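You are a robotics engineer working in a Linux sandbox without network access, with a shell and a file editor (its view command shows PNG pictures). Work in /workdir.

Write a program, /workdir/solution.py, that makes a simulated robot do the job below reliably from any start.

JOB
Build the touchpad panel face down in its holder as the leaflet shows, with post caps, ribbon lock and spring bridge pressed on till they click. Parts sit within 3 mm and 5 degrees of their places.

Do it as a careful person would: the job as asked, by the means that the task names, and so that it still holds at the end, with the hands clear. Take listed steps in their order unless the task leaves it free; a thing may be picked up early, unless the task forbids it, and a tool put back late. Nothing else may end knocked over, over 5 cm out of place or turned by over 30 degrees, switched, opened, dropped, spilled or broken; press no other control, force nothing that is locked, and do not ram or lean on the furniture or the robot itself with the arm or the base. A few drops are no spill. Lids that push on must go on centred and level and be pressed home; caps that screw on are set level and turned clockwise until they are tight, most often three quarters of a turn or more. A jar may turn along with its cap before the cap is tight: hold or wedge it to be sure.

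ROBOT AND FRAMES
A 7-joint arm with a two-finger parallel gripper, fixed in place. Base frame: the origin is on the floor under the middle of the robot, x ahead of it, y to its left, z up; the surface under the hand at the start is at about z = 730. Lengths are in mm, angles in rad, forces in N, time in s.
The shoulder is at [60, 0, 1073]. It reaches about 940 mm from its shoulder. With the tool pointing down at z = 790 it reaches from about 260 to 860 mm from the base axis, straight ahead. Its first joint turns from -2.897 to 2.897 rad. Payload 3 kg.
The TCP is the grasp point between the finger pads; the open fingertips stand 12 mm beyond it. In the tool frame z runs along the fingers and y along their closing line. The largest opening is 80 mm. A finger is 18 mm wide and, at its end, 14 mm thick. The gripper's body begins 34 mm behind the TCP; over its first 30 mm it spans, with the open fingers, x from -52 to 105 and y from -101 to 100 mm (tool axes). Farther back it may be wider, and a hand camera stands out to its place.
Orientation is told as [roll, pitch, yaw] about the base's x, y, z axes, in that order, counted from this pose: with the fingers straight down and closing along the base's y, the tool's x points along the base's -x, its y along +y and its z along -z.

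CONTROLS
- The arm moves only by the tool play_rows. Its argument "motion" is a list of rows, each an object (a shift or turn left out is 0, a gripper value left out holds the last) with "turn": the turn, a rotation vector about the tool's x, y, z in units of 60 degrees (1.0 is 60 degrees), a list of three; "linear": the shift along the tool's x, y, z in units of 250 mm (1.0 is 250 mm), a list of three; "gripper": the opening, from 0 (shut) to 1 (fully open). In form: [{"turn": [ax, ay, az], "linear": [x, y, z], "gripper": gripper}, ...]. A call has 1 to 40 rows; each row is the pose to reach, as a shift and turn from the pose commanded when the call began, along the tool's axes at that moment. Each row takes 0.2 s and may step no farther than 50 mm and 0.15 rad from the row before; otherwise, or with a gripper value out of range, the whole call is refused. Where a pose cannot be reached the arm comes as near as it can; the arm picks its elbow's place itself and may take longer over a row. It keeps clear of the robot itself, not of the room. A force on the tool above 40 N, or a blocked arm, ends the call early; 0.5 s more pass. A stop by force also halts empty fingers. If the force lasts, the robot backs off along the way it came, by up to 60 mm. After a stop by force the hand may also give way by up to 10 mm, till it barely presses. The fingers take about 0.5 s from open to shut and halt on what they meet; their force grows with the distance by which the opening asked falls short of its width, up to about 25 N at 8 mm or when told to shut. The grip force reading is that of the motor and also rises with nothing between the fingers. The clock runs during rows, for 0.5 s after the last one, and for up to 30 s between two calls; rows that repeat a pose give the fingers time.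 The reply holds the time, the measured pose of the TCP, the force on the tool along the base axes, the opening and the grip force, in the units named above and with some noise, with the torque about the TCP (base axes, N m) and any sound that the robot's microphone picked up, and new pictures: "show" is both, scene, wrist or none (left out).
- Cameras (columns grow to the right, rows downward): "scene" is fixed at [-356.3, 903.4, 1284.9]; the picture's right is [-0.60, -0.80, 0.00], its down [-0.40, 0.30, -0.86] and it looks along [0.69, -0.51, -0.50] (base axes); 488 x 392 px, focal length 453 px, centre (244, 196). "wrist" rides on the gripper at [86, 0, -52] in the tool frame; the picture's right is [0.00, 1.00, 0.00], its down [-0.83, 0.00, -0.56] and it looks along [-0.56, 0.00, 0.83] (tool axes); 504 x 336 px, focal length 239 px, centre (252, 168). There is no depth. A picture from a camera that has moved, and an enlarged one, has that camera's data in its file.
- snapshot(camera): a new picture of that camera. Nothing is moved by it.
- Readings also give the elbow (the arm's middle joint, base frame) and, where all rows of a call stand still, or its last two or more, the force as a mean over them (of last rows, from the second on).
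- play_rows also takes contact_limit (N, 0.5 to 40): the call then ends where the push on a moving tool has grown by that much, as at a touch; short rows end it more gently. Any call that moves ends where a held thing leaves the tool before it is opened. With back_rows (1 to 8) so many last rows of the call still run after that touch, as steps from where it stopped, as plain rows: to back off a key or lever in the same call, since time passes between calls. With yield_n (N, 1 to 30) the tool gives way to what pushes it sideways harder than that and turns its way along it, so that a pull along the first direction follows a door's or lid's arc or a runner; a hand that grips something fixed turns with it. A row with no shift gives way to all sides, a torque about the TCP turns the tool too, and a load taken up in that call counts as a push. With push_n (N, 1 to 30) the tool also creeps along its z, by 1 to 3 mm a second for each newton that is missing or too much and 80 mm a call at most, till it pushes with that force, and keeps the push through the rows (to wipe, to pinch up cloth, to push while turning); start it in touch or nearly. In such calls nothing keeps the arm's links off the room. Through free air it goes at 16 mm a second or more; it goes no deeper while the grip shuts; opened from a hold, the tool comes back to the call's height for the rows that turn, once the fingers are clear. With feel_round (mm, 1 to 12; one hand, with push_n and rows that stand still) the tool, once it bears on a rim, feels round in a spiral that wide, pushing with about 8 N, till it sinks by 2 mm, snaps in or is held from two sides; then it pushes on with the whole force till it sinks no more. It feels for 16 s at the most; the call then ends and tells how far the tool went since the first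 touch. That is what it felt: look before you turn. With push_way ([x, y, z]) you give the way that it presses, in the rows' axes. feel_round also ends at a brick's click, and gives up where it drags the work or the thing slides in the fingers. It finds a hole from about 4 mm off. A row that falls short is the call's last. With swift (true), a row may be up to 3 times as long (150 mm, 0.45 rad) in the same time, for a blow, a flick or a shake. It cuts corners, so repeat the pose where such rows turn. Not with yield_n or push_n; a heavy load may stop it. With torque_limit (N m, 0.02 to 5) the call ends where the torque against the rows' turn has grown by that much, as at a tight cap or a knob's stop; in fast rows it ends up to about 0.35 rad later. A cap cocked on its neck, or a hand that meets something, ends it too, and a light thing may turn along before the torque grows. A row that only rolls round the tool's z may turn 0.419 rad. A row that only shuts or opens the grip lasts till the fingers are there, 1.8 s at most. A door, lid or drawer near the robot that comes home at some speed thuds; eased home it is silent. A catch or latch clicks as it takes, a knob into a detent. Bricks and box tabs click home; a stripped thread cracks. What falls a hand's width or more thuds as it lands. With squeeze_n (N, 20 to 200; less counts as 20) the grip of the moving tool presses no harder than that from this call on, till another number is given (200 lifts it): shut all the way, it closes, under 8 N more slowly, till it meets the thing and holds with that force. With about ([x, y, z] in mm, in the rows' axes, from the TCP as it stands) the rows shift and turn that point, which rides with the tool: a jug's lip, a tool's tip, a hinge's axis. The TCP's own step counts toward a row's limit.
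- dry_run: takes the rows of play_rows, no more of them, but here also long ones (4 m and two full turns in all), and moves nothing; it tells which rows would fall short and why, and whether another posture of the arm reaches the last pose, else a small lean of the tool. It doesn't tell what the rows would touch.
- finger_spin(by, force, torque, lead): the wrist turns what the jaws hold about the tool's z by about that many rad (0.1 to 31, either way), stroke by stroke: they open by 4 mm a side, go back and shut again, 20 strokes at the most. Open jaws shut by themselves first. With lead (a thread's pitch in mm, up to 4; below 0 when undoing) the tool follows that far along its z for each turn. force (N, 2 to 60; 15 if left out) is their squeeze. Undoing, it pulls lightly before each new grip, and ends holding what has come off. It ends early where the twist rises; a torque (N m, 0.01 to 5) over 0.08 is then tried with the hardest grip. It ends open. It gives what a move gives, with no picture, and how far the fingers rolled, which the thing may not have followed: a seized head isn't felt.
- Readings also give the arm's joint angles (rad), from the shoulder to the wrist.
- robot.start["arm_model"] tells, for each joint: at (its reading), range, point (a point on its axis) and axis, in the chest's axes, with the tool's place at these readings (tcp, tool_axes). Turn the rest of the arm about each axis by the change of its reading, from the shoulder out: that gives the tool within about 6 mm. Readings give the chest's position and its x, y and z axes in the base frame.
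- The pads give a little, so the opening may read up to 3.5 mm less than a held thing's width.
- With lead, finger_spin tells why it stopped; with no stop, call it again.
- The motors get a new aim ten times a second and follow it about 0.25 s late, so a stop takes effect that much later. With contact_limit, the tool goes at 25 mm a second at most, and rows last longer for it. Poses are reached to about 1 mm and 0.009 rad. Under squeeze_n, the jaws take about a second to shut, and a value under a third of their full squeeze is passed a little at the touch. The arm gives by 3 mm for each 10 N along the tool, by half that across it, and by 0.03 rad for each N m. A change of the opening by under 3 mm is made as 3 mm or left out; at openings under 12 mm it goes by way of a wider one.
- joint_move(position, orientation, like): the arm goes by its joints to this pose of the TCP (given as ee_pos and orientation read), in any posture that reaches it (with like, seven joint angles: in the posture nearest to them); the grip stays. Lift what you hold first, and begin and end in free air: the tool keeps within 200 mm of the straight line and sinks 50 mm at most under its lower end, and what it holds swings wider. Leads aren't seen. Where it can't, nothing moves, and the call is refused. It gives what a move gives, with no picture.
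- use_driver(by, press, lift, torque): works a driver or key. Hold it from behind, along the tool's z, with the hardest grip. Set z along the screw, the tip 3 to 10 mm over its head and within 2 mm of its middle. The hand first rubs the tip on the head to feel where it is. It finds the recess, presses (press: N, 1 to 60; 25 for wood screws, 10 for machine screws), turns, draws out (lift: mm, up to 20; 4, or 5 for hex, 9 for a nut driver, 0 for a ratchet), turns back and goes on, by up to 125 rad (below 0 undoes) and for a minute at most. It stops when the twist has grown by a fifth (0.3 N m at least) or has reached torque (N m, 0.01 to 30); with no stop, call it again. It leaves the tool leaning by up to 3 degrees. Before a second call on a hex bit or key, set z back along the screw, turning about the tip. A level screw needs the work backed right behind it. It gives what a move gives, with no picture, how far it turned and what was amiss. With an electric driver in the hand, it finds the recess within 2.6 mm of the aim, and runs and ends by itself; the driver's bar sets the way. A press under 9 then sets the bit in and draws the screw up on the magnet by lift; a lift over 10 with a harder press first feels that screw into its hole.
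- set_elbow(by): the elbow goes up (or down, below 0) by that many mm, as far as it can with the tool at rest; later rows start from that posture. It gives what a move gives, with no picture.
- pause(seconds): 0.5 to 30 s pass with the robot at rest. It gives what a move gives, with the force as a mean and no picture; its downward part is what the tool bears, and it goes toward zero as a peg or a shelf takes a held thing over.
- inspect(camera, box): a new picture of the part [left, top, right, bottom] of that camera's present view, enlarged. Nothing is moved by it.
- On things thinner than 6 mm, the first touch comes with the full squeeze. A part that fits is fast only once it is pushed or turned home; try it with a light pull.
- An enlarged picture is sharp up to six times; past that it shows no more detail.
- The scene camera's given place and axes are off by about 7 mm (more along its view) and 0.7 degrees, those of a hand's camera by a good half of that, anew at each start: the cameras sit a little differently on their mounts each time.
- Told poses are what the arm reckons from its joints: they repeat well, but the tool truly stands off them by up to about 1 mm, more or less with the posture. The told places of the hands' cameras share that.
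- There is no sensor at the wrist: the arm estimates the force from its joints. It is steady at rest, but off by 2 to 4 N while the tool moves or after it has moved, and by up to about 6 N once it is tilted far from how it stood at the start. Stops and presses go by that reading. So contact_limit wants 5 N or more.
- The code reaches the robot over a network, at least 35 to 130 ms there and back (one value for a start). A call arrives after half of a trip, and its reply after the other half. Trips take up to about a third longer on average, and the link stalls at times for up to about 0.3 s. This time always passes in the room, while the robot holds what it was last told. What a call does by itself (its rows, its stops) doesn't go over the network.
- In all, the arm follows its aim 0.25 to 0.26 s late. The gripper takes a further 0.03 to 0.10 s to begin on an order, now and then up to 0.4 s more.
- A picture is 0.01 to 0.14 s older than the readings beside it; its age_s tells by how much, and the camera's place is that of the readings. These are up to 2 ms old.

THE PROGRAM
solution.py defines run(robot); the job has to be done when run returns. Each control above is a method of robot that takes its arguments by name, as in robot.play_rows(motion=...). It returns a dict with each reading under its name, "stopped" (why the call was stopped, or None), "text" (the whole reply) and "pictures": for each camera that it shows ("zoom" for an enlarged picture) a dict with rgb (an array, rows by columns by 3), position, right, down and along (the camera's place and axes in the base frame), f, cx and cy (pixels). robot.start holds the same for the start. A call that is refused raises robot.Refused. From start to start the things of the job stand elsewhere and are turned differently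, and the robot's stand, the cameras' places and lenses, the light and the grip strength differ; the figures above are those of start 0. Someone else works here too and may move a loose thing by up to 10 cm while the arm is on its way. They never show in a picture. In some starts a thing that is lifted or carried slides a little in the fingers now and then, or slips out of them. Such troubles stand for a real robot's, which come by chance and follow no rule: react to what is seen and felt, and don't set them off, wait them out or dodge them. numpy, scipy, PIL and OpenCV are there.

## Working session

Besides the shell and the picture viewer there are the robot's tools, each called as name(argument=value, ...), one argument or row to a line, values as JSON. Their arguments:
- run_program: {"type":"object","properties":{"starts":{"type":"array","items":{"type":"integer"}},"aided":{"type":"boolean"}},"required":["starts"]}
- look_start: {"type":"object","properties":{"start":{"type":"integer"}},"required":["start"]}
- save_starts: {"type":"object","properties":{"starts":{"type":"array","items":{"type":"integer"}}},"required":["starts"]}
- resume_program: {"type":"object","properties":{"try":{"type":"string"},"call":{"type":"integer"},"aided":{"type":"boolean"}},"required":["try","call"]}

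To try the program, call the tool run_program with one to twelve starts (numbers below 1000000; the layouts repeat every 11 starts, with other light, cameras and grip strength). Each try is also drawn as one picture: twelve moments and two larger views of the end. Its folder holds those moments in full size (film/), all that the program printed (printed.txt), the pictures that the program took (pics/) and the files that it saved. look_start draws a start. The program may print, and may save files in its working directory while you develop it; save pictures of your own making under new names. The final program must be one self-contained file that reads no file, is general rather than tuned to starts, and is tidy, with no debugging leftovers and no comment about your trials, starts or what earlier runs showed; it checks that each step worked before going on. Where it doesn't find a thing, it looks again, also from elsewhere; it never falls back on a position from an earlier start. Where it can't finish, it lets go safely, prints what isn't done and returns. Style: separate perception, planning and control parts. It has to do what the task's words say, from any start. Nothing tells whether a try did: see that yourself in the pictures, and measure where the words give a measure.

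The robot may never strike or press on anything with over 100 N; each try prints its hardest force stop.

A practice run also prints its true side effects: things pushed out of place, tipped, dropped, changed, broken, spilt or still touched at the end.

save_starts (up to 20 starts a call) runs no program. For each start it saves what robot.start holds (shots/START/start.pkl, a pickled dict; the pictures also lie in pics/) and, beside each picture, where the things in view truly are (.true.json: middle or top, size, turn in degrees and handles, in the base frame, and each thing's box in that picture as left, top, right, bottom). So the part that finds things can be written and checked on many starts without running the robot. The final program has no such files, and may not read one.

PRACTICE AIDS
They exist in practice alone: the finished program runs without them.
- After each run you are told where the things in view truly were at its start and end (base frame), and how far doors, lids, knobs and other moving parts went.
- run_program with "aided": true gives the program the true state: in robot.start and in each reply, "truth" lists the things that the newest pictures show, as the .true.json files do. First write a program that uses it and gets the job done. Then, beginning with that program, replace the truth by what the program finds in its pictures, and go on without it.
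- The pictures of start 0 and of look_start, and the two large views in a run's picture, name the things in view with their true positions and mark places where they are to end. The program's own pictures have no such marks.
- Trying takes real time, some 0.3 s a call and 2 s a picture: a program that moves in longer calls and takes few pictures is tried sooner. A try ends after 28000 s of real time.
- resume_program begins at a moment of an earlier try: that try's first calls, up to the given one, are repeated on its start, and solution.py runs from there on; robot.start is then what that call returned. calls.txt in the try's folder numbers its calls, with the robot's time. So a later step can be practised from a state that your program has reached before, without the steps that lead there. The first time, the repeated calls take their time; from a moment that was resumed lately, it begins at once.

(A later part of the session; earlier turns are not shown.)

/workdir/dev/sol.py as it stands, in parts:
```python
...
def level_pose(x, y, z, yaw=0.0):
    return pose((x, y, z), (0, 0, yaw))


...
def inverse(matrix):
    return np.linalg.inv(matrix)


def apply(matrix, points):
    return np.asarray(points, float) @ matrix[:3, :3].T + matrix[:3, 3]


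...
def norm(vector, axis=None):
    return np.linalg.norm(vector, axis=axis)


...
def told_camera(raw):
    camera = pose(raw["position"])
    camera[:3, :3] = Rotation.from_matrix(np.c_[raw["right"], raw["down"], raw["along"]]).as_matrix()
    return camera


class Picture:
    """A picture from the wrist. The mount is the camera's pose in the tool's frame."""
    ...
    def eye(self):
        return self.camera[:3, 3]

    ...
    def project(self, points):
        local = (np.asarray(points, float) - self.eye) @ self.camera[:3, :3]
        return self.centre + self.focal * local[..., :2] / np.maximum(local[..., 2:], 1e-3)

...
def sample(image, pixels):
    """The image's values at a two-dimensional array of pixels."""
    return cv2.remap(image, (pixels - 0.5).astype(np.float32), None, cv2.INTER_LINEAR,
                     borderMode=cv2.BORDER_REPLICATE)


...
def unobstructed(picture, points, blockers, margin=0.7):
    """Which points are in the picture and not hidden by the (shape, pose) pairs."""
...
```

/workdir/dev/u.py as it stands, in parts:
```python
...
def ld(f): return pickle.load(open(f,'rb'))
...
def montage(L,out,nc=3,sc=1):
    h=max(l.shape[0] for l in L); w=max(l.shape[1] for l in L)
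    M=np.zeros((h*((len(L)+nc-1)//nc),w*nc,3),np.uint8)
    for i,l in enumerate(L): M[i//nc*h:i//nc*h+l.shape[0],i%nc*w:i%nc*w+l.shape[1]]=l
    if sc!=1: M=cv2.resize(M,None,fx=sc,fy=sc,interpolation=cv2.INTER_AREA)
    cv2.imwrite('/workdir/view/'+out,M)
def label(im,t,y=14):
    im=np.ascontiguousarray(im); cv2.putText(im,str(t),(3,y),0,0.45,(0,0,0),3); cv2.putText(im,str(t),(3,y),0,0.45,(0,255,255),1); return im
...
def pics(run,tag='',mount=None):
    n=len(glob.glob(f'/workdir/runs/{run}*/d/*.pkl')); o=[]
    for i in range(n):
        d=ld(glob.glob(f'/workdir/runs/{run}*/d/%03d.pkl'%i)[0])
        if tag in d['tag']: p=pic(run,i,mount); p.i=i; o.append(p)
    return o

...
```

```bash
cd /workdir; grep -v -E "^\.\.\.| hover t| shut t| open t" runs/014*/printed.txt | sed -e 's/the force on the tool changed by as much as was asked; the commanded pose now lies on the row.s line, as far along as the tool got/TOUCH/' -e 's/0\.0\([0-9][0-9][0-9]*\)/.0\1/g' | cut -c1-300 | head -90
```

```text
mount [89.95, -0.93, -52.68, -0.4749, -0.467, 1.5214] frame [653.72, 110.27, 736.43, -0.0, -0.0, -1.5722]
 view [0.25, -0.06, 0.07, 0.0, .0011, .001] 0.84
 view [-0.07, 0.21, -0.03, -.0002, .0001, .0004] 0.83
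 view [0.07, -0.08, 0.0, -.0002, .001, -.0008] 0.81
 view [-0.21, -0.02, -0.04, -.0001, .0004, -.0006] 0.73
touchpad (-20, 0, 0)
  seen [1.18, -0.33, -0.2, -.0008, -.0007, -.0027] 0.83 215
  hand [0.34, 0.27, 0.44, -.0026, -.0328, .0038] 0.77 182
  frame [0.18, -0.04, -0.11, -.0005, -.0002, .0007] 0.68 263
   trim t 41.3 off [0.38, 0.5, 0.63, -.0028, -.0013, .0011] F [0.7, 0.8, -0.7] open 6.2 time_s: 41.3 | joints allow a turn about the tool's z of: [2.443, -4.363]
   in t 43.2 off [-0.65, 0.6, -1.7, -.0028, -.0083, .0001] F [1.1, 0.6, 0.1] open 6.2 time_s: 43.2 | joints allow a turn about the tool's z of: [2.443, -4.363] stopped in row 6: the force on the tool changed by as much as was asked; the commanded pose now lies on the row's line, as far along as the 
   feel t 60.5 off [0.41, 0.7, -0.37, -.0136, -.0333, -.017] F [2.9, 2.2, 3.7] open 6.2 time_s: 60.5 | joints allow a turn about the tool's z of: [2.618, -4.363] the tool went since the first touch: [-1.7, 0.2, -0.8]
   in2 t 61.3 off [0.71, 0.6, -0.36, -.0117, -.0323, -.008] F [0.6, 0.7, -0.1] open 6.2 time_s: 61.3 | joints allow a turn about the tool's z of: [2.618, -4.363] stopped in row 1: the force on the tool changed by as much as was asked; the commanded pose now lies on the row's line, as far along as th
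  placed [-1.1, 0.48, -0.0, -.0085, .0062, .0082] 0.93 214
  TRUE [('touchpad', [653.0, 131.0, 752.0], [737.0, 768.0], 0)]
display lens (-96, 0, 0)
  seen [1.0, 0.66, -0.01, -0.0, 0.0, -.0165] 0.49 102
  hand [-1.16, 0.06, 1.98, -.0018, .0006, -.0156] 0.97 71
  frame [-0.39, -0.85, -0.28, -.0009, -.0005, .0007] 0.9 125
   trim t 82.9 off [0.17, 0.51, -0.05, -.0023, -.0013, -.0007] F [-0.6, 0.1, -1.4] open 25.1 time_s: 82.9 | joints allow a turn about the tool's z of: [2.269, -4.538]
   spoil t 83.9 off [-1.23, 0.72, 0.25, -.0023, -.0013, -.0007] F [-0.3, 0.0, -1.6] open 25.1 time_s: 83.9 | joints allow a turn about the tool's z of: [2.269, -4.538]
   in t 86.0 off [-0.83, 0.42, 1.35, -.0023, -.0013, -.0007] F [0.5, 0.6, -1.7] open 25.1 time_s: 86.0 | joints allow a turn about the tool's z of: [2.269, -4.538]
  placed [0.68, -0.68, -1.92, .0102, .0002, -0.0] 0.97 101
  TRUE [('display lens', [653.0, 207.0, 743.0], [736.0, 750.0], 0)]
backing plate (-36, 0, 5)
  seen [0.56, 0.41, -0.38, .0001, -.0013, .0047] 0.97 296
  hand [-0.49, 0.12, 0.38, -.008, -0.01, -.0091] 0.7 176
  frame [-0.0, 0.0, 0.0, 0.0, 0.0, -0.0] 0.0 0
   trim t 108.2 off [0.26, 0.64, -0.51, -.002, -.001, -.0029] F [1.7, 1.7, -3.4] open 27.6 time_s: 108.2 | joints allow a turn about the tool's z of: [4.014, -2.967]
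   in t 113.8 off [-0.23, 0.24, -1.82, -.006, -.008, -.0008] F [1.2, 1.8, -2.7] open 27.6 time_s: 113.8 | joints allow a turn about the tool's z of: [4.014, -2.967] stopped in row 25: the force on the tool changed by as much as was asked; the commanded pose now lies on the row's line, as far along a
   feel t 119.8 off [1.37, 1.83, -1.41, .001, -0.01, -.0038] F [0.9, 1.8, -2.2] open 27.6 time_s: 119.8 | joints allow a turn about the tool's z of: [4.014, -2.967] the tool went since the first touch: [-1.8, -1.6, -0.3] stopped in row 4: it sank and bears again, or is held from two sides; the comma
   in2 t 121.1 off [1.27, 1.83, -1.41, -.001, -0.01, -.0058] F [0.8, 2.0, -2.8] open 27.6 time_s: 121.1 | joints allow a turn about the tool's z of: [4.014, -2.967] stopped in row 4: the force on the tool changed by as much as was asked; the commanded pose now lies on the row's line, as far along as
  placed [1.19, -1.36, 0.92, -.0018, -.002, -.0005] 0.8 270
  TRUE [('backing plate', [653.0, 145.0, 750.0], [743.0, 756.0], 0)]
grey spacer (-121, -43, 7)
  seen [0.47, -1.02, 0.01, -.0001, -.0001, -0.0] 0.78 112
  hand [0.02, -0.3, 0.31, 0.0, -.0049, 0.0] 0.93 70
  frame [0.98, -1.02, -0.15, -.0003, -.0003, .0019] 0.87 54
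   trim t 141.5 off [0.04, 0.28, -0.06, 0.0, -.0049, -0.0] F [0.4, 0.3, -0.4] open 11.2 time_s: 141.5 | joints allow a turn about the tool's z of: [2.269, -4.712]
   in t 146.7 off [-0.55, -0.12, -1.36, 0.0, -.0049, -0.0] F [-0.3, 0.7, -0.6] open 11.2 time_s: 146.7 | joints allow a turn about the tool's z of: [2.269, -4.712] stopped in row 23: the force on the tool changed by as much as was asked; the commanded pose now lies on the row's line, as far along as
  placed [0.1, 0.76, 1.32, -.0045, .0011, -0.0] 0.81 112
  TRUE [('grey spacer', [611.0, 231.0, 753.0], [745.0, 761.0], 0)]
grey spacer (-121, 43, 7)
  seen [0.15, -0.54, 0.0, 0.0, -.0002, -0.0] 0.85 112
  hand [0.18, 0.49, 1.16, .0026, .0088, .0001] 0.94 68
  frame [0.75, -0.53, -0.02, -.0001, .0002, -.0001] 0.95 37
   trim t 168.8 off [0.0, -0.2, -0.74, -.0044, .0008, .002] F [-0.9, 1.6, -2.3] open 10.8 time_s: 168.8 | joints allow a turn about the tool's z of: [2.094, -4.538]
   in t 173.9 off [0.1, -0.0, -1.64, -.0044, .0008, .002] F [-0.1, 0.3, -1.9] open 10.8 time_s: 173.9 | joints allow a turn about the tool's z of: [2.094, -4.538] stopped in row 23: the force on the tool changed by as much as was asked; the commanded pose now lies on the row's line, as far along as 
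   feel t 180.4 off [1.4, -1.1, -1.34, -.0064, -.0052, .002] F [0.3, 1.1, -2.0] open 10.8 time_s: 180.4 | joints allow a turn about the tool's z of: [2.094, -4.538] the tool went since the first touch: [-1.3, -1.0, 0.0] stopped in row 4: it sank and bears again, or is held from two sides; the comman
   in2 t 182.0 off [1.0, -1.0, -1.34, -.0064, -.0052, .002] F [-1.3, 0.6, 3.4] open 10.8 time_s: 182.0 | joints allow a turn about the tool's z of: [2.094, -4.538]
  placed [0.95, 0.03, 0.69, -.0047, .001, -0.0] 0.8 112
  TRUE [('grey spacer', [697.0, 230.0, 753.0], [745.0, 761.0], 0)]
grey spacer (49, -43, 7)
  seen [0.24, 0.72, 0.04, -0.0, .0001, -0.0] 0.86 112
  hand [0.39, -0.17, 0.47, -.0005, -.0035, 0.0] 0.93 72
  frame [0.77, -0.8, -0.1, 0.0, .0001, .0011] 0.56 107
   trim t 200.8 off [0.11, 0.22, -0.03, .0045, -.0035, -.001] F [0.2, 0.5, -0.9] open 11.2 time_s: 200.8 | joints allow a turn about the tool's z of: [2.618, -4.363]
   in t 206.1 off [-0.18, 0.92, -1.63, .0045, -.0035, -.001] F [0.2, 0.3, -0.2] open 11.2 time_s: 206.1 | joints allow a turn about the tool's z of: [2.618, -4.538] stopped in row 23: the force on the tool changed by as much as was asked; the commanded pose now lies on the row's line, as far along a
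   feel t 212.5 off [0.32, -0.88, -1.43, -.0005, -.0105, -.005] F [0.9, 1.3, -1.3] open 11.2 time_s: 212.5 | joints allow a turn about the tool's z of: [2.618, -4.363] the tool went since the first touch: [-0.5, -1.6, 0.0] stopped in row 4: it sank and bears again, or is held from two sides; the com
   in2 t 213.9 off [0.42, -0.88, -1.43, -.0005, -.0105, -.007] F [0.2, 1.1, -0.8] open 11.2 time_s: 213.9 | joints allow a turn about the tool's z of: [2.618, -4.363] stopped in row 4: the force on the tool changed by as much as was asked; the commanded pose now lies on the row's line, as far along 
  placed [-0.59, -0.47, 0.88, .0058, -.0009, 0.0] 0.85 112
  TRUE [('grey spacer', [611.0, 60.0, 753.0], [745.0, 761.0], 0)]
grey spacer (49, 43, 7)
  seen [0.23, 1.47, 0.04, -0.0, .0001, -0.0] 0.88 112
  hand [-0.2, -0.52, -0.0, -.0002, -.0036, -.0001] 0.96 68
  frame [0.34, -0.17, -0.02, -.0001, -.0005, .0016] 0.81 64
   trim t 231.7 off [0.14, 0.08, -0.6, -.0002, -.0026, -0.0] F [2.0, 1.0, -1.0] open 10.8 time_s: 231.7 | joints allow a turn about the tool's z of: [2.443, -4.363]
   in t 237.0 off [0.14, -0.12, -1.4, -.0002, -.0026, -0.0] F [0.9, 2.2, -1.2] open 10.8 time_s: 237.0 | joints allow a turn about the tool's z of: [2.443, -4.363] stopped in row 24: the force on the tool changed by as much as was asked; the commanded pose now lies on the row's line, as far along as
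  placed [-0.31, -0.59, 1.13, .006, -.0008, -0.0] 0.75 112
  TRUE [('grey spacer', [698.0, 61.0, 753.0], [745.0, 761.0], 0)]
circuit board (-36, 0, 23)
  seen [-0.55, -0.65, -0.06, -.0003, .0005, -.0014] 0.68 353
  hand [-0.65, -0.13, 1.02, .0013, .0029, -.0053] 0.75 279
  frame [-1.1, -0.07, -0.16, -.0002, .0005, .003] 0.78 97
   trim t 258.1 off [0.73, -0.3, 0.19, -.0022, -.0023, .0028] F [-0.3, 0.6, -3.2] open 31.6 time_s: 258.1 | joints allow a turn about the tool's z of: [2.443, -4.538]
   in t 260.0 off [0.25, -0.65, -9.62, .0048, .0027, .0009] F [0.5, -0.2, -2.3] open 31.6 time_s: 260.0 | joints allow a turn about the tool's z of: [2.443, -4.538] stopped in row 6: the force on the tool changed by as much as was asked; the commanded pose now lies on the row's line, as far along as
   feel t 277.8 off [0.23, -0.09, -0.81, -.0022, -.0003, -.0071] F [2.6, 0.6, 3.4] open 31.6 time_s: 277.8 | joints allow a turn about the tool's z of: [2.443, -4.538] the tool went since the first touch: [-0.5, 0.2, -0.1]
   in2 t 278.9 off [0.13, -0.09, -0.81, -.0022, -.0003, -.0071] F [1.4, 0.7, -0.9] open 31.6 time_s: 278.9 | joints allow a turn about the tool's z of: [2.443, -4.538] stopped in row 3: the force on the tool changed by as much as was asked; the commanded pose now lies on the row's line, as far along
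  placed [-0.19, -0.31, 1.02, -.0024, .0013, .0008] 0.82 353
  TRUE [('circuit board', [653.0, 147.0, 773.0], [761.0, 785.0], 0)]
post cap (-121, -43, 24.6)
  seen [-0.31, 0.99, -0.1, -.0002, .0001, -0.0] 0.93 74
  hand [-1.41, 0.42, 0.46, -.0075, -.0078, .0001] 1.0 42
  frame [-0.68, 0.7, 0.04, -.0001, -.0002, .0016] 0.97 33
   trim t 299.3 off [-0.42, 0.05, -0.13, -.0005, -.0018, -0.0] F [0.1, -0.5, 0.1] open 12.4 time_s: 299.3 | joints allow a turn about the tool's z of: [2.269, -4.712]
   in t 302.0 off [-0.11, 0.24, -2.73, -.0005, -.0018, -0.0] F [1.3, -0.4, 0.4] open 12.4 time_s: 302.0 | joints allow a turn about the tool's z of: [2.269, -4.712] stopped in row 10: the force on the tool changed by as much as was asked; the commanded pose now lies on the row's line, as far along a
   push12 t 304.2 off [-0.31, 0.74, -2.34, -.0035, -.0058, .001] F [-2.2, -1.0, 11.9] open 12.4 time_s: 304.2 | joints allow a turn about the tool's z of: [2.269, -4.712]
   push20 t 306.4 off [-0.51, 0.84, -2.14, -.0035, -.0068, .001] F [-5.8, -2.5, 20.6] open 12.4 time_s: 306.4 | joints allow a turn about the tool's z of: [2.269, -4.712]
   push28 t 308.6 off [-0.61, 0.55, -0.94, -.0015, -.0068, .002] F [-9.9, -5.1, 27.8] open 12.4 time_s: 308.6 | joints allow a turn about the tool's z of: [2.269, -4.712] heard: snap
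   ease t 310.2 off [-0.71, 0.45, -1.04, -.0035, -.0068, .001] F [-3.4, -1.3, 14.1] open 12.4 time_s: 310.2 | joints allow a turn about the tool's z of: [2.269, -4.712]
```

```bash
cd /workdir; grep -v -E "^\.\.\.| hover t| shut t| open t|seen|ease t" runs/014*/printed.txt | sed -e 's/stopped in row [0-9]*: the force on the tool changed.*/TOUCH/' -e 's/time_s: [0-9.]* | joints allow a turn about the tool.s z of: \[[^]]*\]//' -e 's/; the commanded.*//' -e 's/0\.0\([0-9][0-9][0-9]*\)/.0\1/g' | cut -c1-200 | tail -n +80
```

```text
   push28 t 308.6 off [-0.61, 0.55, -0.94, -.0015, -.0068, .002] F [-9.9, -5.1, 27.8] open 12.4  heard: snap
  placed [0.3, -0.88, 0.95, .0006, -.0029, 0.0] 0.88 72
  TRUE [('post cap', [611.0, 232.0, 770.0], [764.0, 776.0], 0)]
post cap (-121, 43, 24.6)
  hand [-0.8, -0.23, 1.1, .0041, .0005, 0.0] 1.0 42
  frame [-0.0, 0.0, 0.0, 0.0, 0.0, -0.0] 0.0 0
   trim t 331.7 off [-0.22, 0.46, -0.0, .0021, .0005, 0.0] F [1.1, 0.5, -0.4] open 12.4 
   in t 334.0 off [-0.42, -0.05, -3.0, .0021, .0005, 0.0] F [0.9, 1.3, 0.2] open 12.4  TOUCH
   push12 t 336.3 off [-1.22, 0.26, -2.4, .0001, -.0035, -.001] F [-2.3, 1.1, 11.4] open 12.4 
   push20 t 338.5 off [-1.42, 0.46, -2.0, .0001, -.0055, -.001] F [-6.8, -0.6, 21.2] open 12.4 
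   push28 t 340.7 off [-1.12, 0.36, -1.0, .0001, -.0055, -.001] F [-10.0, -1.4, 27.5] open 12.4  heard: snap
  placed [0.05, -1.3, 0.92, .0006, -.0045, 0.0] 0.89 71
  TRUE [('post cap', [698.0, 231.0, 770.0], [764.0, 776.0], 0)]
post cap (49, -43, 24.6)
  hand [-0.97, -0.11, 1.01, .0019, -.0016, -0.0] 1.0 42
  frame [-0.4, 0.15, 0.0, .0001, .0002, -.0009] 0.7 86
   trim t 362.4 off [0.26, 0.12, 0.11, -.0031, .0034, 0.0] F [0.5, 0.3, -1.5] open 13.0 
   in t 365.0 off [-0.64, -0.08, -2.9, -.0031, .0034, 0.0] F [1.0, 0.9, 0.2] open 13.0  TOUCH
   push12 t 367.2 off [-0.64, 0.02, -2.7, -.0051, -.0016, -0.0] F [-0.1, 0.8, 11.7] open 13.0 
   push20 t 369.4 off [-0.54, -0.18, -1.6, -.0051, -.0016, -0.0] F [-6.2, 1.4, 20.8] open 13.0  heard: snap
   push28 t 371.5 off [-0.74, -0.18, -1.6, -.0031, -.0036, -0.0] F [-7.1, 0.1, 27.1] open 13.0 
  placed [-0.1, -1.0, 0.96, .005, .0021, 0.0] 0.87 70
  TRUE [('post cap', [611.0, 62.0, 770.0], [764.0, 776.0], 0)]
post cap (49, 43, 24.6)
  hand [-1.22, 0.19, 1.3, .0007, -.0009, -0.0] 1.0 43
  frame [-0.4, 0.0, -0.07, -.0003, .0002, .0006] 0.6 35
   trim t 391.6 off [0.03, 0.05, -0.4, .0007, .0011, -0.0] F [1.3, 0.5, -0.7] open 13.0 
   in t 394.3 off [-1.16, 0.24, -2.8, .0007, -.0019, 0.0] F [1.7, 1.6, 0.9] open 13.0  TOUCH
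   push12 t 396.5 off [-1.26, 0.24, -2.6, -.0013, -.0069, 0.0] F [0.3, 1.0, 11.2] open 13.0 
   push20 t 398.6 off [-1.36, 0.24, -2.4, -.0013, -.0069, 0.0] F [-3.6, 0.7, 19.4] open 13.0 
   push28 t 400.8 off [-1.47, 0.25, -0.8, -.0013, -.0109, 0.0] F [-7.4, 0.6, 27.2] open 13.0  heard: snap
  placed [0.34, -1.23, 0.88, .0027, .0005, 0.0] 0.85 71
  TRUE [('post cap', [697.0, 61.0, 770.0], [764.0, 776.0], 0)]
ribbon lock (26, 0, 24.6)
  hand [-0.2, 0.54, 0.9, -.0062, .0074, .0038] 1.0 55
  frame [-0.45, -0.02, -0.02, 0.0, 0.0, -.0001] 0.84 25
   trim t 425.5 off [0.27, 0.72, 0.29, .0007, .0004, -.0013] F [2.2, 0.1, -0.6] open 19.2 
   in t 427.6 off [-0.37, 0.61, -2.9, .0007, .0004, -.0013] F [2.6, 1.3, 0.4] open 19.2  TOUCH
   push12 t 429.8 off [-1.26, 0.51, -2.09, .0007, -.0036, -.0013] F [-1.2, 1.9, 12.2] open 19.2 
   push20 t 431.9 off [-0.95, 0.61, -1.29, -.0043, .0024, -.0013] F [-4.9, 1.5, 19.6] open 19.2  heard: snap
   push28 t 434.1 off [-1.05, 0.61, -1.19, -.0043, .0004, -.0013] F [-7.7, 1.2, 27.8] open 19.2 
  placed [0.67, -0.85, 1.56, .003, .001, .0103] 1.0 93
  TRUE [('ribbon lock', [655.0, 85.0, 770.0], [763.0, 777.0], 0)]
door button (99, 0, 0)
  hand [-0.38, -0.58, 0.46, .002, .0089, -.0024] 0.85 101
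  frame [-0.18, 0.79, -0.08, -.0005, .0005, .0003] 0.73 111
   trim t 458.9 off [-0.28, 0.1, -0.08, .0015, -.0056, -.007] F [0.7, 1.4, -2.1] open 27.0 
   spoil t 459.9 off [-1.18, 1.1, -0.17, .0015, -.0056, -.007] F [0.7, 1.6, -2.0] open 27.0 
   in t 461.6 off [-1.3, 0.91, -2.97, .0015, -.0056, -.007] F [0.5, 1.3, -0.8] open 27.0  TOUCH
   feel t 469.7 off [1.83, -1.2, 0.2, .0026, .0084, -.001] F [1.7, 1.2, -3.0] open 27.0  the tool went since the first touch: [-3.1, -2.1, -3.3] stopped in row 4: it sank and bears again, or is held f
   in2 t 471.1 off [1.33, -1.4, 0.21, .0026, .0064, -.001] F [1.1, 1.5, 0.2] open 27.0 
  placed [1.31, -0.94, -0.51, -.0034, -.0038, .002] 0.74 196
  TRUE [('door button', [653.0, 10.0, 748.0], [736.0, 761.0], 0)]
button spring (99, 0, 14)
  hand [-1.57, 0.15, 1.08, -.0008, -.0047, 0.0] 0.76 68
  frame [0.63, 0.0, 0.02, -.0001, -.0001, .0011] 1.0 19
   trim t 491.8 off [0.94, -0.34, 0.5, .004, -.002, .001] F [2.0, 0.9, -1.6] open 12.7 
   in t 495.0 off [0.33, -0.54, -0.6, .003, -.004, -0.0] F [-0.4, 0.4, 3.0] open 12.7 
  placed [-0.19, -0.89, -0.08, -.0003, -.0003, -0.0] 0.81 96
  TRUE [('button spring', [655.0, 11.0, 759.0], [751.0, 767.0], 0)]
spring bridge (99, 0, 14)
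  hand [1.27, -0.49, 1.68, -.0007, -.0041, .0004] 0.7 129
  frame [0.85, -0.78, 0.0, -0.0, -.0001, .0017] 0.97 63
   trim t 516.2 off [0.3, 0.33, -0.0, .0052, .0019, .0026] F [0.3, 1.7, -0.4] open 21.4 
   in t 518.8 off [-0.4, 0.14, -1.6, .0052, .0019, .0026] F [0.8, 1.9, 0.0] open 21.4  TOUCH
   push12 t 521.0 off [-0.8, 0.14, -1.4, .0032, -.0021, .0026] F [-0.5, 2.0, 12.1] open 21.4 
   push20 t 523.2 off [-0.9, 0.14, -1.3, .0032, -.0021, .0026] F [-4.9, 1.9, 20.9] open 21.4 
   push28 t 525.4 off [-0.7, 0.23, -0.3, .0032, -.0021, .0026] F [-7.6, 2.0, 27.7] open 21.4  heard: snap
  placed [-0.22, 0.63, -0.08, .0088, .0013, -.0027] 0.85 151
  TRUE [('spring bridge', [653.0, 11.0, 765.0], [752.0, 778.0], 0)]
```

```bash
cd /workdir/dev; cat > g3.py <<'EOF'
from u import *
P=pics('014'); print([(p.i,p.d['tag']) for p in P][-16:])
montage([label(P[i].rgb[:,:,::-1],f"{i} {P[i].d['tag']} {P[i].opening}") for i in (7,13,16,28,31,43,46,52,53)],'a.png',3)
EOF
python3 g3.py
```

```text
[(38, 'post cap table'), (39, 'post cap hand'), (40, 'post cap placed'), (41, 'ribbon lock table'), (42, 'ribbon lock hand'), (43, 'ribbon lock placed'), (44, 'door button table'), (45, 'door button hand'), (46, 'door button placed'), (47, 'button spring table'), (48, 'button spring hand'), (49, 'button spring placed'), (50, 'spring bridge table'), (51, 'spring bridge hand'), (52, 'spring bridge placed'), (53, 'spring bridge placed')]
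```

View /workdir/view/a.png

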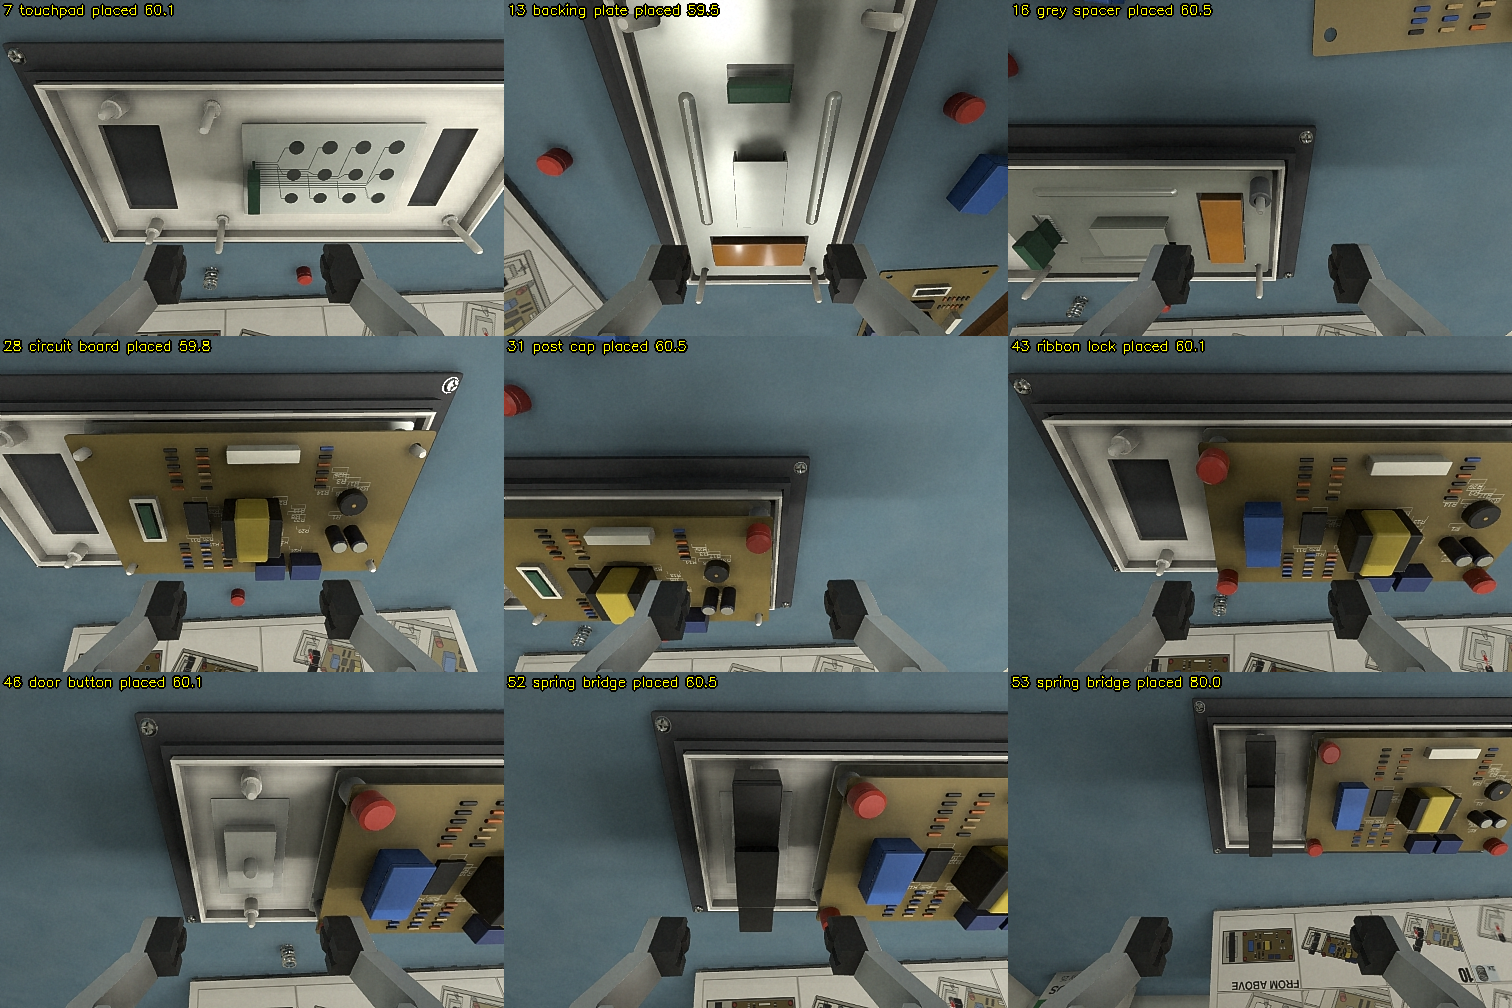

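```bash
cd /workdir; ls -l --time-style=full-iso runs/014*/d/000.pkl runs/014*/d/020.pkl runs/014*/d/053.pkl runs/014*/film.png runs/011*/d/000.pkl runs/011*/d/060.pkl| awk '{print $7,$9}'; tail -3 runs/014*/calls.txt; ls runs/014*
cd dev; python3 - <<'EOF'
from u import *
L=[]
for s in (11,13,17,21,18,15):
    S=ld(f'/workdir/runs/009_start{s}/survey.pkl')
    for k in (1,4,5): L.append(label(S['views'][k]['pic']['rgb'][:,:,::-1],f'{s} {k}'))
montage(L,'a.png',3,0.9)
EOF
```

```text
21:23:51.298475933 runs/011_start8/d/000.pkl
21:35:19.847036953 runs/011_start8/d/060.pkl
22:05:38.797148832 runs/014_start8/d/000.pkl
22:10:21.519616280 runs/014_start8/d/020.pkl
22:24:58.795603943 runs/014_start8/d/053.pkl
00:00:00.000000000 runs/014_start8/film.png
356 532.6 s play_rows
357 533.9 s play_rows
358 534.0 s snapshot
calls.txt
d
film
film.png
pics
printed.txt
solution.py
```

View /workdir/view/a.png

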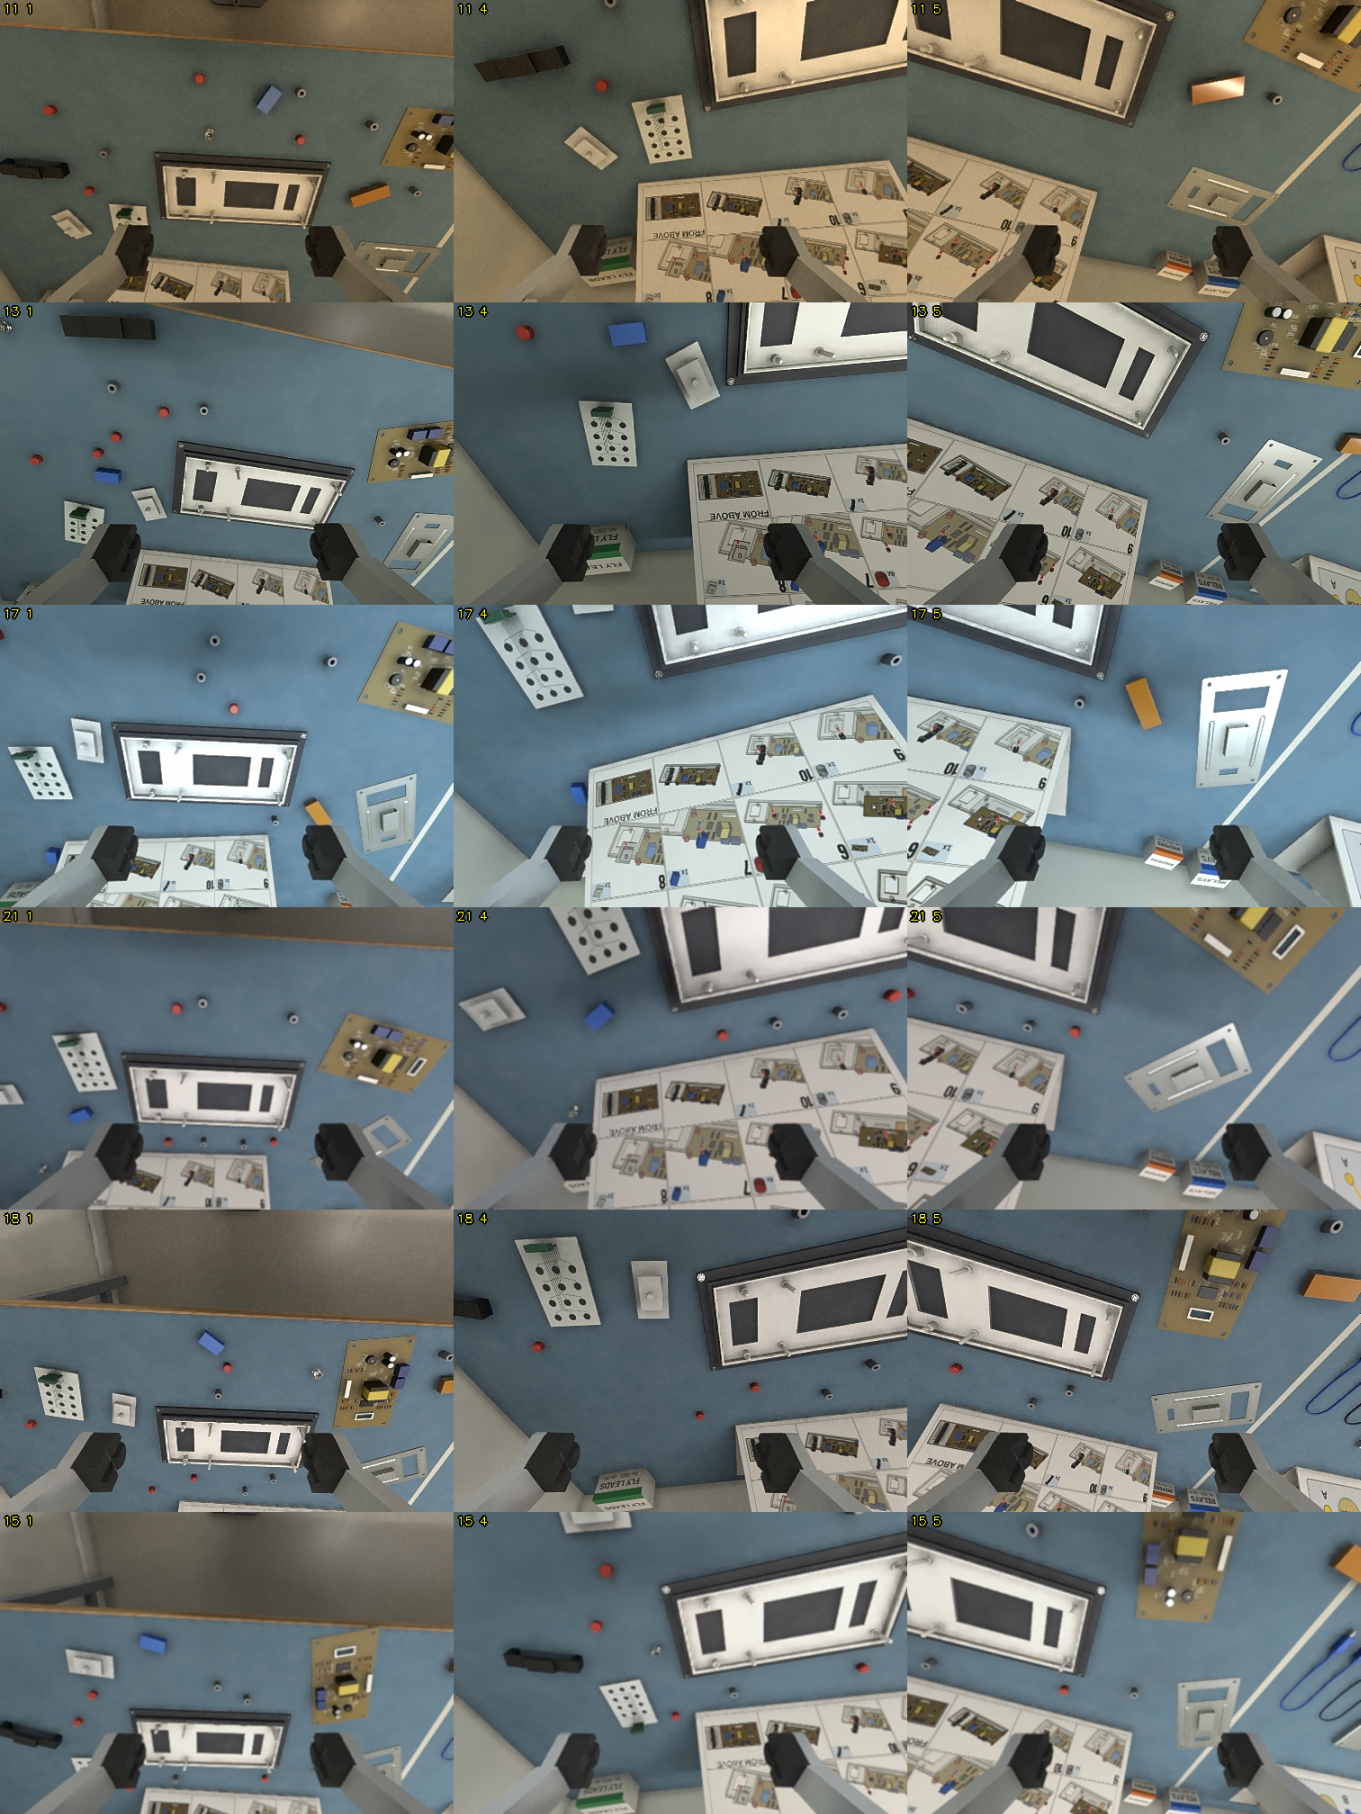

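```bash
cd /workdir; ls -l --time-style=full-iso runs/009*/survey.pkl | awk '{print $7,$9}' | head -6
cd dev; cat >> u.py <<'EOF'
def survey(s):
    S=ld(f'/workdir/runs/009_start{s}/survey.pkl'); P=[]
    for v in S['views']:
        p=Picture(v['pic'],inverse(v['tool'])@told_camera(v['pic']),v['tool'],80); P.append(p)
    return P,ld('/workdir/dev/truth.pkl')[s%11]
def tpose(t): return level_pose(*t['centre'][:2],t['foot_top_z'][0],np.radians(t['yaw']))
EOF
cat > g4.py <<'EOF'
from u import *
import matplotlib; matplotlib.use('Agg'); import matplotlib.pyplot as plt
EOF
python3 g4.py 2>&1 | tail -1
cat > g4.py <<'EOF'
from u import *
pts={'display lens':[(0,y,14) for y in(-20,0,20)],'touchpad':[(x,y,5) for x in(-30,-10,10) for y in(-29,29)],'backing plate':[(x,y,2) for x in(-70,0,70) for y in(-45,45)],'circuit board':[(x,y,2) for x in(-75,80) for y in(-25,25)],'grey spacer':[(0,4.7,16),(4.7,0,16),(0,0,8)],'door button':[(0,30,5),(0,-30,5),(8,12,14)],'button spring':[(0,0,8),(5,0,16)],'post cap':[(0,0,12)],'ribbon lock':[(0,0,14)],'spring bridge':[(0,0,26),(0,35,20)],'blue plug':[(0,0,8)]}
D={}
for s in range(11,22):
    P,tr=survey(s); F=tpose([t for t in tr if t['name']=='panel frame'][0])
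    def col(p,X):
        X=X[unobstructed(p,X,[p.hand],4)]
        return np.log(sample(p.smooth,p.project(X)[None])[0]+10) if len(X) else np.zeros((0,3))
    p=P[1]; ring=apply(F,[(x,y,-6) for x in np.arange(-170,171,10) for y in(-95,-110,100)])
    T=np.median(col(p,ring),0); W=np.median(col(p,apply(F,[(x,y,3) for x in(35,40,60,70) for y in(-20,0,20)])),0)
    def ch(l): return np.c_[l[...,0]-l[...,2],l[...,1]-(l[...,0]+l[...,2])/2,l.mean(-1)] if l.ndim>1 else ch(l[None])[0]
    print(s,'f',P[0].focal,'table',np.exp(T).round(),'white',np.exp(W).round(),ch(W-T), 'other views',[ch(np.median(c,0)-T).round(2).tolist() for q in (P[0],P[4],P[5]) for c in [col(q,ring)] if len(c)>10])
    for t in tr:
        if t['name'] in pts:
            for p in P:
                X=apply(level_pose(*t['centre'][:2],730,np.radians(t['yaw'])),pts[t['name']])
                if norm(X[0,:2]-p.eye[:2])>400: continue
                c=col(p,X)
                if len(c): D.setdefault(t['name'],[]).append(ch(c-T))
for n,v in D.items():
    v=np.vstack(v); print(n,len(v),*[np.percentile(v[:,k],[3,15,50,85,97]).round(2) for k in range(3)])
EOF
python3 g4.py
```

```text
20:46:27.224400526 runs/009_start11/survey.pkl
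20:46:30.683983929 runs/009_start12/survey.pkl
20:46:28.671311199 runs/009_start13/survey.pkl
20:46:39.885551176 runs/009_start14/survey.pkl
20:46:38.442185376 runs/009_start15/survey.pkl
20:46:16.837550463 runs/009_start16/survey.pkl
ModuleNotFoundError: No module named 'matplotlib'
11 f 239.0 table [ 94. 100.  89.] white [221. 194. 152.] [ 0.325 -0.037  0.685] other views [[-0.0, -0.0, 0.03999999910593033], [-0.0, -0.0, 0.07000000029802322], [-0.0, -0.0, 0.05999999865889549]]
12 f 239.0 table [109. 128. 131.] white [250. 245. 222.] [ 0.298 -0.034  0.669] other views [[-0.0, -0.0, -0.019999999552965164], [-0.019999999552965164, 0.009999999776482582, -0.029999999329447746], [-0.019999999552965164, 0.009999999776482582, -0.03999999910593033]]
13 f 239.0 table [ 99. 121. 128.] white [227. 226. 212.] [ 0.331 -0.039  0.655] other views [[0.0, 0.0, 0.03999999910593033], [-0.0, -0.0, 0.0], [0.0, 0.0, 0.029999999329447746]]
14 f 239.0 table [100. 111. 118.] white [236. 218. 203.] [ 0.324 -0.029  0.692] other views [[0.0, 0.0, -0.09000000357627869], [0.009999999776482582, 0.0, 0.07000000029802322], [-0.0, 0.019999999552965164, -0.0]]
15 f 239.0 table [106. 126. 137.] white [244. 241. 232.] [ 0.308 -0.034  0.669] other views [[0.0, -0.0, 0.03999999910593033], [-0.0, 0.0, -0.009999999776482582], [0.009999999776482582, -0.0, -0.07000000029802322]]
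16 f 239.0 table [ 97. 117. 124.] white [224. 225. 212.] [ 0.308 -0.036  0.678] other views [[-0.009999999776482582, -0.009999999776482582, -0.05999999865889549], [-0.009999999776482582, -0.0, -0.11999999731779099], [0.0, -0.0, -0.05999999865889549]]
17 f 239.0 table [114. 148. 170.] white [265. 265. 265.] [ 0.398 -0.061  0.62 ] other views [[0.0, 0.0, 0.009999999776482582], [0.009999999776482582, -0.0, -0.05999999865889549], [-0.009999999776482582, 0.0, -0.11999999731779099]]
18 f 239.0 table [106. 124. 135.] white [247. 240. 228.] [ 0.324 -0.026  0.676] other views [[0.0, 0.0, -0.029999999329447746], [-0.009999999776482582, 0.009999999776482582, -0.17000000178813934], [0.009999999776482582, 0.0, -0.17000000178813934]]
19 f 239.0 table [101. 121. 127.] white [235. 232. 215.] [ 0.322 -0.038  0.676] other views [[-0.0, -0.009999999776482582, 0.019999999552965164], [-0.009999999776482582, -0.009999999776482582, 0.03999999910593033], [0.009999999776482582, -0.009999999776482582, 0.03999999910593033]]
20 f 239.0 table [124. 134. 135.] white [264. 242. 221.] [ 0.268 -0.033  0.615] other views [[0.0, 0.009999999776482582, 0.07000000029802322], [0.0, 0.0, -0.0], [0.0, 0.0, 0.07999999821186066]]
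21 f 239.0 table [101. 121. 135.] white [239. 233. 228.] [ 0.335 -0.035  0.681] other views [[0.0, -0.0, -0.07999999821186066], [0.009999999776482582, -0.0, 0.009999999776482582], [0.009999999776482582, -0.0, 0.019999999552965164]]
display lens 75 [0.31 0.79 1.33 1.53 1.66] [-0.05 -0.02  0.14  0.2   0.25] [-0.27 -0.11 -0.02  0.19  0.64]
touchpad 165 [0.26 0.28 0.29 0.31 0.32] [-0.03 -0.03 -0.02 -0.01 -0.01] [0.14 0.35 0.46 0.54 0.62]
backing plate 113 [0.07 0.27 0.31 0.32 0.34] [-0.05 -0.02 -0.01 -0.    0.  ] [0.11 0.18 0.3  0.48 0.69]
circuit board 114 [0.65 0.68 0.73 0.8  0.84] [0.04 0.05 0.07 0.09 0.11] [-0.13 -0.07  0.03  0.08  0.2 ]
grey spacer 296 [-0.01  0.05  0.19  0.24  0.26] [-0.06 -0.05 -0.04 -0.01  0.  ] [-0.81 -0.5  -0.09  0.13  0.24]
door button 78 [0.28 0.29 0.3  0.31 0.32] [-0.04 -0.04 -0.03 -0.03 -0.02] [0.14 0.28 0.41 0.49 0.53]
button spring 40 [0.   0.1  0.24 0.29 0.32] [-0.03 -0.03 -0.01 -0.    0.  ] [-0.73 -0.36 -0.07  0.1   0.36]
post cap 96 [0.03 0.85 1.06 1.26 1.34] [-0.41 -0.39 -0.35 -0.29 -0.01] [-0.45 -0.31 -0.13  0.02  0.11]
ribbon lock 25 [-0.64 -0.61 -0.54 -0.34 -0.2 ] [-0.12 -0.11 -0.1  -0.09 -0.06] [-0.3  -0.21 -0.09  0.1   0.23]
spring bridge 54 [0.2  0.3  0.33 0.35 0.37] [-0.05 -0.03 -0.02 -0.01  0.  ] [-1.07 -1.02 -0.9  -0.61 -0.27]
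blue plug 25 [-0.6  -0.55 -0.45 -0.4  -0.36] [-0.16 -0.16 -0.15 -0.15 -0.09] [-0.79 -0.07  0.06  0.23  0.29]
```

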